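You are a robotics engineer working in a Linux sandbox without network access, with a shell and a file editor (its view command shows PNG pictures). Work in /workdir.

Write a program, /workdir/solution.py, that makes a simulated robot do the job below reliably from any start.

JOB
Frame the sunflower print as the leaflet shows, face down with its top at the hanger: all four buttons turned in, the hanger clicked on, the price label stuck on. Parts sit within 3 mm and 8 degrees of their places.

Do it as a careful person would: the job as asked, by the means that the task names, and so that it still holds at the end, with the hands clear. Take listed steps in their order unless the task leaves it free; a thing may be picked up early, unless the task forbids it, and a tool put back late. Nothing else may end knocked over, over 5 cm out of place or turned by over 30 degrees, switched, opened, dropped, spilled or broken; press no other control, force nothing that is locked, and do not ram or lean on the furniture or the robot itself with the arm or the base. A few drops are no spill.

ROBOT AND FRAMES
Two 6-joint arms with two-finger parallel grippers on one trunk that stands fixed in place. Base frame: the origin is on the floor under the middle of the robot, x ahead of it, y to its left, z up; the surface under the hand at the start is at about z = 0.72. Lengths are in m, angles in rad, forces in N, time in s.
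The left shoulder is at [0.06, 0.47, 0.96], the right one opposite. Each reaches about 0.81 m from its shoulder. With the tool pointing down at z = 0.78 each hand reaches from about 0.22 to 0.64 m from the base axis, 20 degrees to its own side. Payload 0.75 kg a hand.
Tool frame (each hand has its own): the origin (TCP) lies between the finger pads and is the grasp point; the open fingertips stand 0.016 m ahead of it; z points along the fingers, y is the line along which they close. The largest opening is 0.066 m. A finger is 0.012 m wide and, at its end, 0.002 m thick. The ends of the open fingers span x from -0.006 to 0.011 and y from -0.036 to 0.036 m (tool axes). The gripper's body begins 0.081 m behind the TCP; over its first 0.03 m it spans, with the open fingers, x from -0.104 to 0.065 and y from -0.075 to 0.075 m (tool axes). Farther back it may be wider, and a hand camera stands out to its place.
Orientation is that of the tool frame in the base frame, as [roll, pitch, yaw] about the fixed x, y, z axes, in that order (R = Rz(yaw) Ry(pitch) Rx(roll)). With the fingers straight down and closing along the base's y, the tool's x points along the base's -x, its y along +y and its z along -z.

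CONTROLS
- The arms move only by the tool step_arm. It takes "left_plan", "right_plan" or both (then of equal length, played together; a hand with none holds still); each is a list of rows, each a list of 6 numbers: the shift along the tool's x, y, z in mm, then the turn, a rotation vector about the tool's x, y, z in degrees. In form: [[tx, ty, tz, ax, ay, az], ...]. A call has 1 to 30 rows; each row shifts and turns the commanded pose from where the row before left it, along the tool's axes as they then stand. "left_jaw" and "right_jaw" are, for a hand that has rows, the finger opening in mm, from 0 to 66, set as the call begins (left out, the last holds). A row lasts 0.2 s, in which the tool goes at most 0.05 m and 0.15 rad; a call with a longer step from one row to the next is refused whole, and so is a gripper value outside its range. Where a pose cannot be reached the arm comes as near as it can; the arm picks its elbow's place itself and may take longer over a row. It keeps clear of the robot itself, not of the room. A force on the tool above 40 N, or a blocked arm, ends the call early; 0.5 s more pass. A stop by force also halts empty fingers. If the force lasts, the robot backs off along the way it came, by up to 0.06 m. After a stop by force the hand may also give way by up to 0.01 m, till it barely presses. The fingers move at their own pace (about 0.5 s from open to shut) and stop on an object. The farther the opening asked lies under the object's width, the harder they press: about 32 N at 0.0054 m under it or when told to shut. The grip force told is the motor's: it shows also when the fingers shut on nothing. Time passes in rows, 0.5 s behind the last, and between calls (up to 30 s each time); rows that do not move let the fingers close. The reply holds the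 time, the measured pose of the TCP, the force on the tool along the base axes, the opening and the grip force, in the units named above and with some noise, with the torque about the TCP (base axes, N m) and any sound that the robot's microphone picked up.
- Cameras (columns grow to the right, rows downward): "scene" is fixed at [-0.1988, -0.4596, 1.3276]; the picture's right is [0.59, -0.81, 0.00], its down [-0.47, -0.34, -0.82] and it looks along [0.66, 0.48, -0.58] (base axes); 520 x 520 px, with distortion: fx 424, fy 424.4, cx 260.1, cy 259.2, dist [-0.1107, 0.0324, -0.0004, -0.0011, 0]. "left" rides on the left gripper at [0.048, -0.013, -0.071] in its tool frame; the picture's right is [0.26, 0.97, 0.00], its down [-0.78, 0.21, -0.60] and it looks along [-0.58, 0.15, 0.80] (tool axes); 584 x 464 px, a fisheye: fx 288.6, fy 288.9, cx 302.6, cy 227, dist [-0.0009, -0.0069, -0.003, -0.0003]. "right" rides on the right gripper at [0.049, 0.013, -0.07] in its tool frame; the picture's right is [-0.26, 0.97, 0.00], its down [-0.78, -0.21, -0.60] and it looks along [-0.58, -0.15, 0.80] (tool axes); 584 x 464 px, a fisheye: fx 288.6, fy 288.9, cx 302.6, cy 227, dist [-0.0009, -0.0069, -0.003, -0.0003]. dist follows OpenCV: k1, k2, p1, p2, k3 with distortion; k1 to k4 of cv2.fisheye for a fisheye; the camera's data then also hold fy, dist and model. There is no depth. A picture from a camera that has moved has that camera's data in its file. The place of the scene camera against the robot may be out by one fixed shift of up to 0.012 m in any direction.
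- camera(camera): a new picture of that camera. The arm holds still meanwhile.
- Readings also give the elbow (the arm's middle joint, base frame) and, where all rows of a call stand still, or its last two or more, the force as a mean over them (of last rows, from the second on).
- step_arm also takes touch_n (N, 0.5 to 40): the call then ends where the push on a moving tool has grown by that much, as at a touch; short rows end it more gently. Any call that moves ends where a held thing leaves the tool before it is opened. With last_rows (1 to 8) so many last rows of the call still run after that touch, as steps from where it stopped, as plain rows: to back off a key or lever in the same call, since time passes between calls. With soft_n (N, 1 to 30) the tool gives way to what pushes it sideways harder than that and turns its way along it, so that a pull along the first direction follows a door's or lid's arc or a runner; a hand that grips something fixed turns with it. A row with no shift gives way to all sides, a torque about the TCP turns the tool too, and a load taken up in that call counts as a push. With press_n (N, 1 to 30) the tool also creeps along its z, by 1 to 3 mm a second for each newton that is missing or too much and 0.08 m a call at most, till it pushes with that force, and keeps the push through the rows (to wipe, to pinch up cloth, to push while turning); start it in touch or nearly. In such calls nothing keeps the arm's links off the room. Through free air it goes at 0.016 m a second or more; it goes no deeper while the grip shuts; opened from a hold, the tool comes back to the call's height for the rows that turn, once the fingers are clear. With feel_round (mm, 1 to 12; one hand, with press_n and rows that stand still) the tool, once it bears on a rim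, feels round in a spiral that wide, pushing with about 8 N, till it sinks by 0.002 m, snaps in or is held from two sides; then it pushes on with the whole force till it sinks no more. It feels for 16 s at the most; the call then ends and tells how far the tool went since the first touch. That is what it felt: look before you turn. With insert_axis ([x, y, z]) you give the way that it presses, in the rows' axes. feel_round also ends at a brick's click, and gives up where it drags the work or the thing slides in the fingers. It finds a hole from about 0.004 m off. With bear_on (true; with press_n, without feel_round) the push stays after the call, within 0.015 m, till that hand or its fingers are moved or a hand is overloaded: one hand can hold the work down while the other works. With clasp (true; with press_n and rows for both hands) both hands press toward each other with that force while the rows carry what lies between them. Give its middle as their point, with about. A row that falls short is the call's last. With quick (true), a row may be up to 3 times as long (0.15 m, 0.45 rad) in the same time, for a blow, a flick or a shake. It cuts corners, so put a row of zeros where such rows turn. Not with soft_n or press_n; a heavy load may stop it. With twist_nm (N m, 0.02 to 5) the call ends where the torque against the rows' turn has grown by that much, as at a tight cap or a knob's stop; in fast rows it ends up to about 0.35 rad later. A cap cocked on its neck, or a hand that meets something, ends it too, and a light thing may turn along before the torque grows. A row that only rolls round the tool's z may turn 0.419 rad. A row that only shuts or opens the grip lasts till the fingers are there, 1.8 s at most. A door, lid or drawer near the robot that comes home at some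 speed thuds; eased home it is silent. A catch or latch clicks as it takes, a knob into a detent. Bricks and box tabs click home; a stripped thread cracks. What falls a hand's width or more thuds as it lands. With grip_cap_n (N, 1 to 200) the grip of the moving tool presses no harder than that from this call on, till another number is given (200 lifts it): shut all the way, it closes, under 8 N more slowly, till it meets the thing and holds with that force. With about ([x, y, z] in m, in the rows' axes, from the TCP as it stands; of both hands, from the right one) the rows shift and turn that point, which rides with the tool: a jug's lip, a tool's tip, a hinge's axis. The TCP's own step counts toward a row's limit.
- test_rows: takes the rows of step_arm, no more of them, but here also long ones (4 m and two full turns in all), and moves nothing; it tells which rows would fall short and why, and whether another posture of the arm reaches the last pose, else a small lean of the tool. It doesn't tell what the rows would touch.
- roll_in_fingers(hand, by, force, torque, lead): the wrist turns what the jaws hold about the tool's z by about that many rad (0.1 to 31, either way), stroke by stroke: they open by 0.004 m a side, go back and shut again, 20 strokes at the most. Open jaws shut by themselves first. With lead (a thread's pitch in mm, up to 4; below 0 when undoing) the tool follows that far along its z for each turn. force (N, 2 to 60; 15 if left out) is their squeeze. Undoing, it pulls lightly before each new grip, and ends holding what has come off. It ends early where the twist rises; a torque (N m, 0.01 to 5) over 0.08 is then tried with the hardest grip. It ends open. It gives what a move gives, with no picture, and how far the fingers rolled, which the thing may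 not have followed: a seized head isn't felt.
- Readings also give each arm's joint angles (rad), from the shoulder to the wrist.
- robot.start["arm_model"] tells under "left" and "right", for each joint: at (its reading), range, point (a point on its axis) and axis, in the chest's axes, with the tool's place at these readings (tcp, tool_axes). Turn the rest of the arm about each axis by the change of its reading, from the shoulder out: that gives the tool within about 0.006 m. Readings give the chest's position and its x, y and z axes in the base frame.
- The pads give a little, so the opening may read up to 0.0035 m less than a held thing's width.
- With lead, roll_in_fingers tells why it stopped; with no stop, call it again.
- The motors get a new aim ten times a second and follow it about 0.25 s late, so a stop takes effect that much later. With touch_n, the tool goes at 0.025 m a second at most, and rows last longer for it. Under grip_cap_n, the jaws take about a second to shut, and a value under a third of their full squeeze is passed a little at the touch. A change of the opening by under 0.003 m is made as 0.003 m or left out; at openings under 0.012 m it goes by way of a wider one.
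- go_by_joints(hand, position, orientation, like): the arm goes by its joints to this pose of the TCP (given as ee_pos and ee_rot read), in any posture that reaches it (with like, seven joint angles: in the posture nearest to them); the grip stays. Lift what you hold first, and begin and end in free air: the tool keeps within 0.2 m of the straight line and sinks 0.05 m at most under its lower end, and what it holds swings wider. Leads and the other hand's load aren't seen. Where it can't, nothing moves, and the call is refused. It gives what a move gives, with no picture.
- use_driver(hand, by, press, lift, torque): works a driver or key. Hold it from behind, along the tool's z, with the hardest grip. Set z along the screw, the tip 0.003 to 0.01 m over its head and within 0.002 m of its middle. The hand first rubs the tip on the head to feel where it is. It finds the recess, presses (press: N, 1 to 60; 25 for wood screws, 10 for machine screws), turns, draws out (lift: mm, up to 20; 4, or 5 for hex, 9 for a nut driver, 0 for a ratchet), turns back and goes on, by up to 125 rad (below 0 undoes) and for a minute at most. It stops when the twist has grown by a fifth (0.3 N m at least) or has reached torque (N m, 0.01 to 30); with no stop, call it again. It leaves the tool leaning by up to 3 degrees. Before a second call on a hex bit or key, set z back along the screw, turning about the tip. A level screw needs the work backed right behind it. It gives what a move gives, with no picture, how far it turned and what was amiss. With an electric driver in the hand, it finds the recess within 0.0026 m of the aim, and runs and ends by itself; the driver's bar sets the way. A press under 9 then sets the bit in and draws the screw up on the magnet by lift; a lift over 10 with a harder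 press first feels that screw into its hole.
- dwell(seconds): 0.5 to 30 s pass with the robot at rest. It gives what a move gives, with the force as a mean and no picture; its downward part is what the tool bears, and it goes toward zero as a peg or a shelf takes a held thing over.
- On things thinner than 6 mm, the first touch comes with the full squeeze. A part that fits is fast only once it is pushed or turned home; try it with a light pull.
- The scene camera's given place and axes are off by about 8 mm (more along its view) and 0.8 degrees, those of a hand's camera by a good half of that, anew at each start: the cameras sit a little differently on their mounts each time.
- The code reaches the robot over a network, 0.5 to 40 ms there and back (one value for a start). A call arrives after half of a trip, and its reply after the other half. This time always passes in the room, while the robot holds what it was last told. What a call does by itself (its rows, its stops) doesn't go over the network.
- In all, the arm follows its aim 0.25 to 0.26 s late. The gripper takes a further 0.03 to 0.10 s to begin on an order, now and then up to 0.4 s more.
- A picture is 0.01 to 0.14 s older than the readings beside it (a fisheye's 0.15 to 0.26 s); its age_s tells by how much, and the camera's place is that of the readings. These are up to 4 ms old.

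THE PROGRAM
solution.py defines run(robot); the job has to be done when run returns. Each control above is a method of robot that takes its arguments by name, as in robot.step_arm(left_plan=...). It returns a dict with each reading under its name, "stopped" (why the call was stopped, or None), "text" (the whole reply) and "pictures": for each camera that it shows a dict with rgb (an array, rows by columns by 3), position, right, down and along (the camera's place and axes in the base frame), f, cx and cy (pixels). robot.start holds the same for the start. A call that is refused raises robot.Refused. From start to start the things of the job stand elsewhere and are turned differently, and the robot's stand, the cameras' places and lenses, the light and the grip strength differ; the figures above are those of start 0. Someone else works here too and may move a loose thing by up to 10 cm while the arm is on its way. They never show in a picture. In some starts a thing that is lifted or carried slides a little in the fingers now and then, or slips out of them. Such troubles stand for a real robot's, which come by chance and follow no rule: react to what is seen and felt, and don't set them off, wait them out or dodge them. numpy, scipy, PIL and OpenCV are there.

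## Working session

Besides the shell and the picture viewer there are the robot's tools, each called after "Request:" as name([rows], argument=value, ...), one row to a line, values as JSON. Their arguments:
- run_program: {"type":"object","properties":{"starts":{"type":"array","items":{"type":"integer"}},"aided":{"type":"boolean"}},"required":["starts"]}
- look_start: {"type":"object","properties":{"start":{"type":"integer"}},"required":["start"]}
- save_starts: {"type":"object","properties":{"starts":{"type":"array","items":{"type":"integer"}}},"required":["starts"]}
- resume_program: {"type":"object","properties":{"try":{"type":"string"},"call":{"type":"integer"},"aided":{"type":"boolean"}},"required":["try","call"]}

Start 0 reads:
time: 0.0
left_ee_pos: [0.2824, 0.065, 1.0467]
left_ee_rot: [3.129, -0.007, 3.14]
left_ft_force: [-0.1, -0.4, 0.0]
left_wrist_torque: [0.03, 0.02, 0.0]
left_finger_gap: 0.066
left_grip_force: 0.1
left_joint angles: [1.068, 0.379, 0.0, 1.094, 0.0, 1.682, 1.066]
left_elbow: [0.1398, 0.3242, 1.217]
right_ee_pos: [0.3498, -0.2943, 1.0628]
right_ee_rot: [-3.137, -0.007, -3.14]
right_ft_force: [0.4, -0.1, 0.2]
right_wrist_torque: [0.0, 0.02, -0.02]
right_finger_gap: 0.066
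right_grip_force: 0.0
right_joint angles: [0.546, -0.061, 0.0, 1.635, 0.0, 1.578, 0.543]
right_elbow: [0.0951, -0.4489, 1.263]
chest position: [0.0001, -0.0, 0.96]
chest axes: [[1.0, 0.0, 0.0], [0.0, 1.0, 0.0], [0.0, 0.0, 1.0]]
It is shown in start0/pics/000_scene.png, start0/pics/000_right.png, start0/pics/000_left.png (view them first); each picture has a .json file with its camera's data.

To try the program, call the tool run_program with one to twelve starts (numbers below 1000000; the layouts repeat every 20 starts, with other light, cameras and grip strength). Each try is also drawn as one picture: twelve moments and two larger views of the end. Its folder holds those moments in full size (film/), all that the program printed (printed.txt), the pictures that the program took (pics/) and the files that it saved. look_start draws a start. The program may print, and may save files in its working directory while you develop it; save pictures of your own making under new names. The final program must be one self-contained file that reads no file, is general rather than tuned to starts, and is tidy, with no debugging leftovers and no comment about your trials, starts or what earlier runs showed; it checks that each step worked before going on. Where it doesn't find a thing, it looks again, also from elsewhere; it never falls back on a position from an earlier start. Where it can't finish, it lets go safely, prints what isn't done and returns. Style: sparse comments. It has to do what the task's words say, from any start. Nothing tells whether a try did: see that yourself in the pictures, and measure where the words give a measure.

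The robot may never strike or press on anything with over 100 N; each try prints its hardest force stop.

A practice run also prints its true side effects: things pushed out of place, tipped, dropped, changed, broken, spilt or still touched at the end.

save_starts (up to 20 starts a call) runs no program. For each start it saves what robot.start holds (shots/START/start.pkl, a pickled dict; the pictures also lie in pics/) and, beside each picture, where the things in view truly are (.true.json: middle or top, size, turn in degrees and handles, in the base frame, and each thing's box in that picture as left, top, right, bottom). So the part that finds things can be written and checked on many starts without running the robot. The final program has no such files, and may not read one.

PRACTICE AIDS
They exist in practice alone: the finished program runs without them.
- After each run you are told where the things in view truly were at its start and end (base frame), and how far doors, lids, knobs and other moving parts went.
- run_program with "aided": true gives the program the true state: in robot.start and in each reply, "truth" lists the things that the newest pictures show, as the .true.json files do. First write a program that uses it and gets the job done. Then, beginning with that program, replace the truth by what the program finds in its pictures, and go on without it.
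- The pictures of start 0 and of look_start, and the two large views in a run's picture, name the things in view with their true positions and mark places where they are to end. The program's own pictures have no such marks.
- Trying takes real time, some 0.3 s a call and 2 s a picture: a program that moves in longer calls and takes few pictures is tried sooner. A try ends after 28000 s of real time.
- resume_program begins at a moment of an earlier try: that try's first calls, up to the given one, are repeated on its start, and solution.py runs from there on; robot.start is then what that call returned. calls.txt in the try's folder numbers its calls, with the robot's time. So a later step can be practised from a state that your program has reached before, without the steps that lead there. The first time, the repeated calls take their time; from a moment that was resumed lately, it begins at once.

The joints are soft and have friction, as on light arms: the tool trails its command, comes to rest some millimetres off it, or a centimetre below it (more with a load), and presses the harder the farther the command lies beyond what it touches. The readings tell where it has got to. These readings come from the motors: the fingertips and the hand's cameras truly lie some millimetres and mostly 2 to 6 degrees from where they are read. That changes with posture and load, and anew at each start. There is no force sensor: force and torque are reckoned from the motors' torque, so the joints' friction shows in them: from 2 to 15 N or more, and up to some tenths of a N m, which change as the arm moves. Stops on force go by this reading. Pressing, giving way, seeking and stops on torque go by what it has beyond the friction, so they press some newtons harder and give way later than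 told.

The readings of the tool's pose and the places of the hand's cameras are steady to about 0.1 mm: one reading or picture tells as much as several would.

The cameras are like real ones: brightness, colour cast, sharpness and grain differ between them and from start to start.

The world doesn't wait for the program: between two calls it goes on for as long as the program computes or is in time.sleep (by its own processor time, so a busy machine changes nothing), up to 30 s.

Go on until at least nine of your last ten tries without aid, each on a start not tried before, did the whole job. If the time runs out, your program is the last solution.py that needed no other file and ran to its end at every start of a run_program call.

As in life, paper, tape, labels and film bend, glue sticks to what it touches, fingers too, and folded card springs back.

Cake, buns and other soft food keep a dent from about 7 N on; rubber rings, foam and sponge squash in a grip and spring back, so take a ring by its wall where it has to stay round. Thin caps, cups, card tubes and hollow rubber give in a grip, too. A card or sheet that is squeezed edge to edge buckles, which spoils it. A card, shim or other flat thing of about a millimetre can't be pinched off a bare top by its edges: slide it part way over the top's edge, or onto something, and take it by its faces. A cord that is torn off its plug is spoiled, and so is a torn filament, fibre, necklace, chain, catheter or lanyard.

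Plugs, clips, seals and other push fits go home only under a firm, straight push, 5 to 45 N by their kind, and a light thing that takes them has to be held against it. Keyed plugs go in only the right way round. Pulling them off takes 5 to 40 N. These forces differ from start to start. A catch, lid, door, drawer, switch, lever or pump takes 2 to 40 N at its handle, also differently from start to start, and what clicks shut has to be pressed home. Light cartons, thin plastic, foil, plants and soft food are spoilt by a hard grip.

```bash
cd /workdir; ls -laR . | head -60; cat start0/pics/*.json; nproc; free -g; python3 -V; pip list 2>/dev/null
```

```text
.:
total 16
drwxr-xr-x  4 agent agent 4096 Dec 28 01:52 .
drwxr-xr-x 22 root  root  4096 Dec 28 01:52 ..
drwxr-xr-x  2 agent agent 4096 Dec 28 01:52 pics
drwxr-xr-x  3 agent agent 4096 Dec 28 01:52 start0

./pics:
total 8
drwxr-xr-x 2 agent agent 4096 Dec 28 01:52 .
drwxr-xr-x 4 agent agent 4096 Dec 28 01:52 ..

./start0:
total 12
drwxr-xr-x 3 agent agent 4096 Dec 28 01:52 .
drwxr-xr-x 4 agent agent 4096 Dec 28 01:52 ..
drwxr-xr-x 2 agent agent 4096 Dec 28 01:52 pics

./start0/pics:
total 1284
drwxr-xr-x 2 agent agent   4096 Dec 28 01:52 .
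drwxr-xr-x 3 agent agent   4096 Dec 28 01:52 ..
-rw-r--r-- 1 agent agent    276 Jan  1  1970 000_left.json
-rw-r--r-- 1 agent agent 447604 Jan  1  1970 000_left.png
-rw-r--r-- 1 agent agent    278 Jan  1  1970 000_right.json
-rw-r--r-- 1 agent agent 422443 Jan  1  1970 000_right.png
-rw-r--r-- 1 agent agent    280 Jan  1  1970 000_scene.json
-rw-r--r-- 1 agent agent 414358 Jan  1  1970 000_scene.png
{"position": [0.2342, 0.0514, 1.1175], "right": [-0.2555, 0.9667, 0.0143], "down": [0.7802, 0.1974, 0.5936], "along": [0.5711, 0.1628, -0.8046], "f": 288.6, "cx": 302.6, "cy": 227.0, "fy": 288.9, "dist": [-0.0009, -0.0069, -0.003, -0.0003], "model": "fisheye", "age_s": 0.201}{"position": [0.3021, -0.2805, 1.132], "right": [0.2537, 0.9672, -0.0065], "down": [0.7814, -0.2009, 0.5908], "along": [0.5701, -0.1549, -0.8068], "f": 288.6, "cx": 302.6, "cy": 227.0, "fy": 288.9, "dist": [-0.0009, -0.0069, -0.003, -0.0003], "model": "fisheye", "age_s": 0.176}{"position": [-0.1988, -0.4596, 1.3276], "right": [0.5894, -0.8078, 0.0], "down": [-0.4654, -0.3396, -0.8174], "along": [0.6603, 0.4818, -0.5761], "f": 424.0, "cx": 260.1, "cy": 259.2, "fy": 424.4, "dist": [-0.1107, 0.0324, -0.0004, -0.0011, 0], "model": "radial", "age_s": 0.024}2
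               total        used        free      shared  buff/cache   available
Mem:               3           0           3           0           0           3
Swap:              0           0           0
Python 3.13.15
```

View /workdir/start0/pics/000_scene.png

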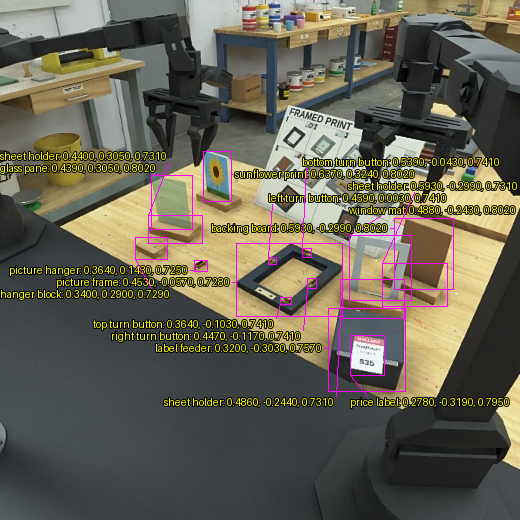

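View /workdir/start0/pics/000_right.png

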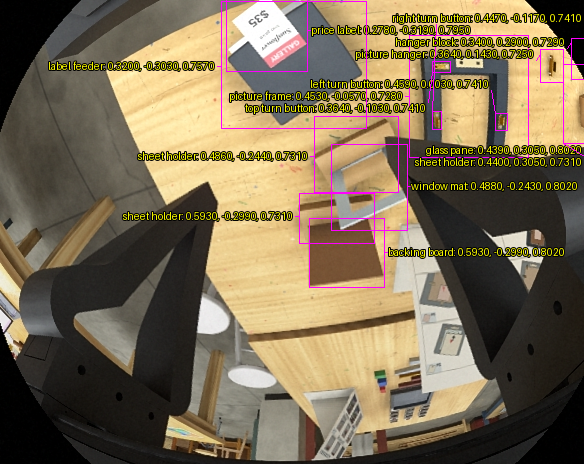

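View /workdir/start0/pics/000_left.png

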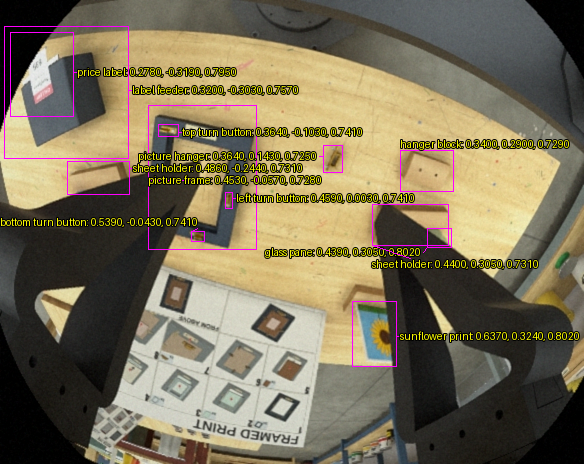

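Request:
save_starts(starts=[0,1,2,3,4,5,6,7,8,9,10,11,12,13,14,15,16,17,18,19])

```text
shots/0: start.pkl, pics/000_scene.true.json, pics/000_right.true.json, pics/000_left.true.json
shots/1: start.pkl, pics/000_scene.true.json, pics/000_right.true.json, pics/000_left.true.json
shots/2: start.pkl, pics/000_scene.true.json, pics/000_right.true.json, pics/000_left.true.json
shots/3: start.pkl, pics/000_scene.true.json, pics/000_right.true.json, pics/000_left.true.json
shots/4: start.pkl, pics/000_scene.true.json, pics/000_right.true.json, pics/000_left.true.json
shots/5: start.pkl, pics/000_scene.true.json, pics/000_right.true.json, pics/000_left.true.json
shots/6: start.pkl, pics/000_scene.true.json, pics/000_right.true.json, pics/000_left.true.json
shots/7: start.pkl, pics/000_scene.true.json, pics/000_right.true.json, pics/000_left.true.json
shots/8: start.pkl, pics/000_scene.true.json, pics/000_right.true.json, pics/000_left.true.json
shots/9: start.pkl, pics/000_scene.true.json, pics/000_right.true.json, pics/000_left.true.json
shots/10: start.pkl, pics/000_scene.true.json, pics/000_right.true.json, pics/000_left.true.json
shots/11: start.pkl, pics/000_scene.true.json, pics/000_right.true.json, pics/000_left.true.json
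shots/12: start.pkl, pics/000_scene.true.json, pics/000_right.true.json, pics/000_left.true.json
shots/13: start.pkl, pics/000_scene.true.json, pics/000_right.true.json, pics/000_left.true.json
shots/14: start.pkl, pics/000_scene.true.json, pics/000_right.true.json, pics/000_left.true.json
shots/15: start.pkl, pics/000_scene.true.json, pics/000_right.true.json, pics/000_left.true.json
shots/16: start.pkl, pics/000_scene.true.json, pics/000_right.true.json, pics/000_left.true.json
shots/17: start.pkl, pics/000_scene.true.json, pics/000_right.true.json, pics/000_left.true.json
shots/18: start.pkl, pics/000_scene.true.json, pics/000_right.true.json, pics/000_left.true.json
shots/19: start.pkl, pics/000_scene.true.json, pics/000_right.true.json, pics/000_left.true.json
```

```bash
cd /workdir; ls shots/0 shots/0/pics; cat shots/0/pics/000_scene.true.json; echo; python3 -c "
import pickle,pprint
s=pickle.load(open('shots/0/start.pkl','rb'))
for k,v in s.items():
    if k=='pictures':
        for c,p in v.items(): print(c,{a:(b if a!='rgb' else b.shape) for a,b in p.items()})
    else: print(k,v)
"; python3 -c "
import numpy,scipy,cv2,PIL;print(numpy.__version__,scipy.__version__,cv2.__version__,PIL.__version__)"; python3 -c "import matplotlib"; python3 -c "import torch"; which gcc g++
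```

```text
shots/0:
pics
start.pkl

shots/0/pics:
000_left.json
000_left.png
000_left.true.json
000_right.json
000_right.png
000_right.true.json
000_scene.json
000_scene.png
000_scene.true.json
{"time_s": 0.0, "things": [{"name": "picture frame", "centre": [0.453, -0.057, 0.728], "size": [0.151, 0.201, 0.016], "yaw": -94.0, "tilt": 0, "foot_top_z": [0.72, 0.736], "box": [236, 243, 342, 316]}, {"name": "glass pane", "centre": [0.439, 0.305, 0.802], "size": [0.102, 0.152, 0.002], "yaw": -77.0, "tilt": 89, "foot_top_z": [0.726, 0.878], "box": [151, 175, 192, 229]}, {"name": "window mat", "centre": [0.488, -0.243, 0.802], "size": [0.102, 0.152, 0.002], "yaw": -73.0, "tilt": 91, "foot_top_z": [0.726, 0.878], "box": [349, 235, 411, 300]}, {"name": "sunflower print", "centre": [0.637, 0.324, 0.802], "size": [0.102, 0.152, 0.002], "yaw": -94.0, "tilt": 89, "foot_top_z": [0.726, 0.878], "box": [203, 151, 231, 201]}, {"name": "backing board", "centre": [0.593, -0.299, 0.802], "size": [0.102, 0.152, 0.003], "yaw": -93.0, "tilt": 90, "foot_top_z": [0.726, 0.878], "box": [394, 218, 453, 289]}, {"name": "price label", "centre": [0.278, -0.319, 0.795], "size": [0.05, 0.075, 0.0], "yaw": -69.0, "tilt": 0, "foot_top_z": [0.795, 0.796], "box": [350, 335, 384, 375]}, {"name": "picture hanger", "centre": [0.364, 0.143, 0.725], "size": [0.04, 0.01, 0.017], "yaw": 173.0, "tilt": 90, "foot_top_z": [0.72, 0.73], "box": [194, 260, 207, 271]}, {"name": "label feeder", "centre": [0.32, -0.303, 0.757], "size": [0.12, 0.118, 0.075], "yaw": -69.0, "tilt": 0, "foot_top_z": [0.72, 0.795], "box": [328, 308, 405, 391]}, {"name": "left turn button", "centre": [0.459, 0.003, 0.741], "handles": [[0.457, 0.004, 0.744]], "moves": "turns", "axis": [0.0, 0.0, 1.0], "pivot": [0.468, 0.003, 0.736], "now": 0.0,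 "shut_open": [0.0, 90.0], "box": [268, 257, 276, 264]}, {"name": "top turn button", "centre": [0.364, -0.103, 0.741], "handles": [[0.364, -0.105, 0.744]], "moves": "turns", "axis": [0.0, 0.0, 1.0], "pivot": [0.364, -0.094, 0.736], "now": 0.0, "shut_open": [0.0, 90.0], "box": [280, 297, 291, 304]}, {"name": "sheet holder", "centre": [0.486, -0.244, 0.731], "size": [0.124, 0.068, 0.022], "yaw": -73.0, "tilt": 0, "foot_top_z": [0.72, 0.742], "box": [340, 279, 404, 318]}, {"name": "right turn button", "centre": [0.447, -0.117, 0.741], "handles": [[0.449, -0.118, 0.744]], "moves": "turns", "axis": [0.0, 0.0, 1.0], "pivot": [0.437, -0.117, 0.736], "now": 0.0, "shut_open": [0.0, 90.0], "box": [307, 278, 316, 288]}, {"name": "hanger block", "centre": [0.34, 0.29, 0.729], "size": [0.07, 0.044, 0.018], "yaw": -90.0, "tilt": 0, "foot_top_z": [0.72, 0.738], "box": [135, 237, 167, 259]}, {"name": "sheet holder", "centre": [0.593, -0.299, 0.731], "size": [0.124, 0.068, 0.022], "yaw": -93.0, "tilt": 0, "foot_top_z": [0.72, 0.742], "box": [382, 263, 447, 306]}, {"name": "bottom turn button", "centre": [0.539, -0.043, 0.741], "handles": [[0.54, -0.04, 0.744]], "moves": "turns", "axis": [0.0, 0.0, 1.0], "pivot": [0.539, -0.052, 0.736], "now": 0.0, "shut_open": [0.0, 90.0], "box": [302, 248, 311, 257]}, {"name": "sheet holder", "centre": [0.44, 0.305, 0.731], "size": [0.124, 0.068, 0.022], "yaw": -77.0, "tilt": 0, "foot_top_z": [0.72, 0.742], "box": [148, 215, 202, 243]}]}
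stopped None
text time: 0.0
left_ee_pos: [0.2824, 0.065, 1.0467]
left_ee_rot: [3.129, -0.007, 3.14]
left_ft_force: [-0.1, -0.4, 0.0]
left_wrist_torque: [0.03, 0.02, 0.0]
left_finger_gap: 0.066
left_grip_force: 0.1
left_joint angles: [1.068, 0.379, 0.0, 1.094, 0.0, 1.682, 1.066]
left_elbow: [0.1398, 0.3242, 1.217]
right_ee_pos: [0.3498, -0.2943, 1.0628]
right_ee_rot: [-3.137, -0.007, -3.14]
right_ft_force: [0.4, -0.1, 0.2]
right_wrist_torque: [0.0, 0.02, -0.02]
right_finger_gap: 0.066
right_grip_force: 0.0
right_joint angles: [0.546, -0.061, 0.0, 1.635, 0.0, 1.578, 0.543]
right_elbow: [0.0951, -0.4489, 1.263]
chest position: [0.0001, -0.0, 0.96]
chest axes: [[1.0, 0.0, 0.0], [0.0, 1.0, 0.0], [0.0, 0.0, 1.0]]
time 0.0
left_ee_pos [0.2824, 0.065, 1.0467]
left_ee_rot [3.129, -0.007, 3.14]
left_ft_force [-0.1, -0.4, 0.0]
left_wrist_torque [0.03, 0.02, 0.0]
left_finger_gap 0.066
left_grip_force 0.1
left_joint angles [1.068, 0.379, 0.0, 1.094, 0.0, 1.682, 1.066]
left_elbow [0.1398, 0.3242, 1.217]
right_ee_pos [0.3498, -0.2943, 1.0628]
right_ee_rot [-3.137, -0.007, -3.14]
right_ft_force [0.4, -0.1, 0.2]
right_wrist_torque [0.0, 0.02, -0.02]
right_finger_gap 0.066
right_grip_force 0.0
right_joint angles [0.546, -0.061, 0.0, 1.635, 0.0, 1.578, 0.543]
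right_elbow [0.0951, -0.4489, 1.263]
chest position [0.0001, -0.0, 0.96]
chest axes [[1.0, 0.0, 0.0], [0.0, 1.0, 0.0], [0.0, 0.0, 1.0]]
scene {'position': array([-0.1988, -0.4596,  1.3276]), 'right': array([ 0.5894, -0.8078,  0.    ]), 'down': array([-0.4654, -0.3396, -0.8174]), 'along': array([ 0.6603,  0.4818, -0.5761]), 'f': 424.0, 'cx': 260.1, 'cy': 259.2, 'fy': 424.4, 'dist': array([-0.1107,  0.0324, -0.0004, -0.0011,  0.    ]), 'model': 'radial', 'age_s': 0.024, 'rgb': (520, 520, 3)}
right {'position': array([ 0.3021, -0.2805,  1.132 ]), 'right': array([ 0.2537,  0.9672, -0.0065]), 'down': array([ 0.7814, -0.2009,  0.5908]), 'along': array([ 0.5701, -0.1549, -0.8068]), 'f': 288.6, 'cx': 302.6, 'cy': 227.0, 'fy': 288.9, 'dist': array([-0.0009, -0.0069, -0.003 , -0.0003]), 'model': 'fisheye', 'age_s': 0.176, 'rgb': (464, 584, 3)}
left {'position': array([0.2342, 0.0514, 1.1175]), 'right': array([-0.2555,  0.9667,  0.0143]), 'down': array([0.7802, 0.1974, 0.5936]), 'along': array([ 0.5711,  0.1628, -0.8046]), 'f': 288.6, 'cx': 302.6, 'cy': 227.0, 'fy': 288.9, 'dist': array([-0.0009, -0.0069, -0.003 , -0.0003]), 'model': 'fisheye', 'age_s': 0.201, 'rgb': (464, 584, 3)}
arm_model {'left': {'at': [1.06867, 0.37804, 0.0, 1.09415, 0.00052, 1.6832, 1.06657], 'range': [[-3.05433, 3.05433], [-1.81514, 1.22173], [0.0, 0.0], [0.03491, 3.10669], [-3.05433, 3.05433], [-1.8326, 2.19911], [-3.05433, 3.05433]], 'point': [[0.06, 0.47, -0.048], [0.06, 0.47, 0.0], [0.06, 0.47, 0.0], [0.1399, 0.3244, 0.2568], [0.2357, 0.15, 0.2765], [0.2836, 0.0627, 0.2864], [0.2829, 0.064, 0.1816]], 'axis': [[0.0, 0.0, -1.0], [0.8765, 0.4813, 0.0], [0.0, 0.0, 0.0], [0.8765, 0.4813, 0.0], [-0.479, 0.8723, -0.0985], [0.8766, 0.4813, -0.0006], [0.0072, -0.0119, 0.9999]], 'slides': [False, False, False, False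, False, False, False], 'tcp': [0.2823, 0.0651, 0.0866], 'tool_axes': [[-1.0, 0.0013, 0.0064], [0.0014, 0.9999, 0.0119], [-0.0064, 0.0119, -0.9999]]}, 'right': {'at': [0.54559, -0.06178, 0.0, 1.63502, -0.00017, 1.57865, 0.54297], 'range': [[-3.05433, 3.05433], [-1.81514, 1.22173], [0.0, 0.0], [0.03491, 3.10669], [-3.05433, 3.05433], [-1.8326, 2.19911], [-3.05433, 3.05433]], 'point': [[0.06, -0.47, -0.0481], [0.06, -0.47, 0.0], [0.06, -0.47, 0.0], [0.095, -0.4488, 0.3031], [0.2659, -0.345, 0.3026], [0.3514, -0.2931, 0.3024], [0.3505, -0.2937, 0.1977]], 'axis': [[0.0, 0.0, 1.0], [-0.5189, 0.8548, 0.0], [0.0, 0.0, 0.0], [-0.5189, 0.8548, 0.0], [0.8548, 0.5189, -0.0023], [-0.519, 0.8548, -0.0002], [-0.0086, -0.0054, -0.9999]], 'slides': [False, False, False, False, False, False, False], 'tcp': [0.3498, -0.2942, 0.1027], 'tool_axes': [[-1.0, -0.0018, 0.0078], [-0.0018, 1.0, -0.0054], [-0.0078, -0.0054, -1.0]]}}
2.3.5 1.16.1 4.12.0 12.3.0Traceback (most recent call last):
  File "<string>", line 1, in <module>
    import matplotlib
ModuleNotFoundError: No module named 'matplotlib'
Traceback (most recent call last):
  File "<string>", line 1, in <module>
    import torch
ModuleNotFoundError: No module named 'torch'
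which: no gcc in (/usr/local/sbin:/usr/local/bin:/usr/sbin:/usr/bin:/sbin:/bin)
which: no g++ in (/usr/local/sbin:/usr/local/bin:/usr/sbin:/usr/bin:/sbin:/bin)
```

```bash
cd /workdir; mkdir -p v; cat > tile.py <<'E'
import sys,cv2,numpy as np
def tile(ims,cols,out,scale=1,labels=None):
    ims=[cv2.imread(i) if isinstance(i,str) else i for i in ims]
    ims=[cv2.resize(i,None,fx=scale,fy=scale,interpolation=cv2.INTER_CUBIC if scale>1 else cv2.INTER_AREA) for i in ims]
    h=max(i.shape[0] for i in ims);w=max(i.shape[1] for i in ims)
    rows=(len(ims)+cols-1)//cols
    o=np.zeros((rows*h,cols*w,3),np.uint8)
    for k,i in enumerate(ims):
        if i.ndim==2:i=cv2.cvtColor(i,cv2.COLOR_GRAY2BGR)
        i=i.copy()
        if labels: cv2.putText(i,str(labels[k]),(3,14),0,0.5,(0,0,255),1)
        o[k//cols*h:k//cols*h+i.shape[0],k%cols*w:k%cols*w+i.shape[1]]=i
    cv2.imwrite(out,o)
if __name__=='__main__':
    tile(sys.argv[4:],int(sys.argv[2]),sys.argv[1],float(sys.argv[3]),[s.split('/')[-1] for s in sys.argv[4:]])
E
python3 -c "
import cv2
from tile import tile
i=cv2.imread('shots/0/pics/000_scene.png'); cv2.imwrite('v/a.png',cv2.resize(i[90:410,120:470],None,fx=3.5,fy=3.5,interpolation=cv2.INTER_CUBIC))
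i=cv2.imread('shots/0/pics/000_left.png'); cv2.imwrite('v/b.png',cv2.resize(i[::-1,::-1],None,fx=2.2,fy=2.2,interpolation=cv2.INTER_CUBIC))
tile([cv2.imread(f'shots/{k}/pics/000_scene.png')[90:420,60:500] for k in range(20)],4,'v/c.png',1,list(range(20)))
"
```

```text
(no output)
```

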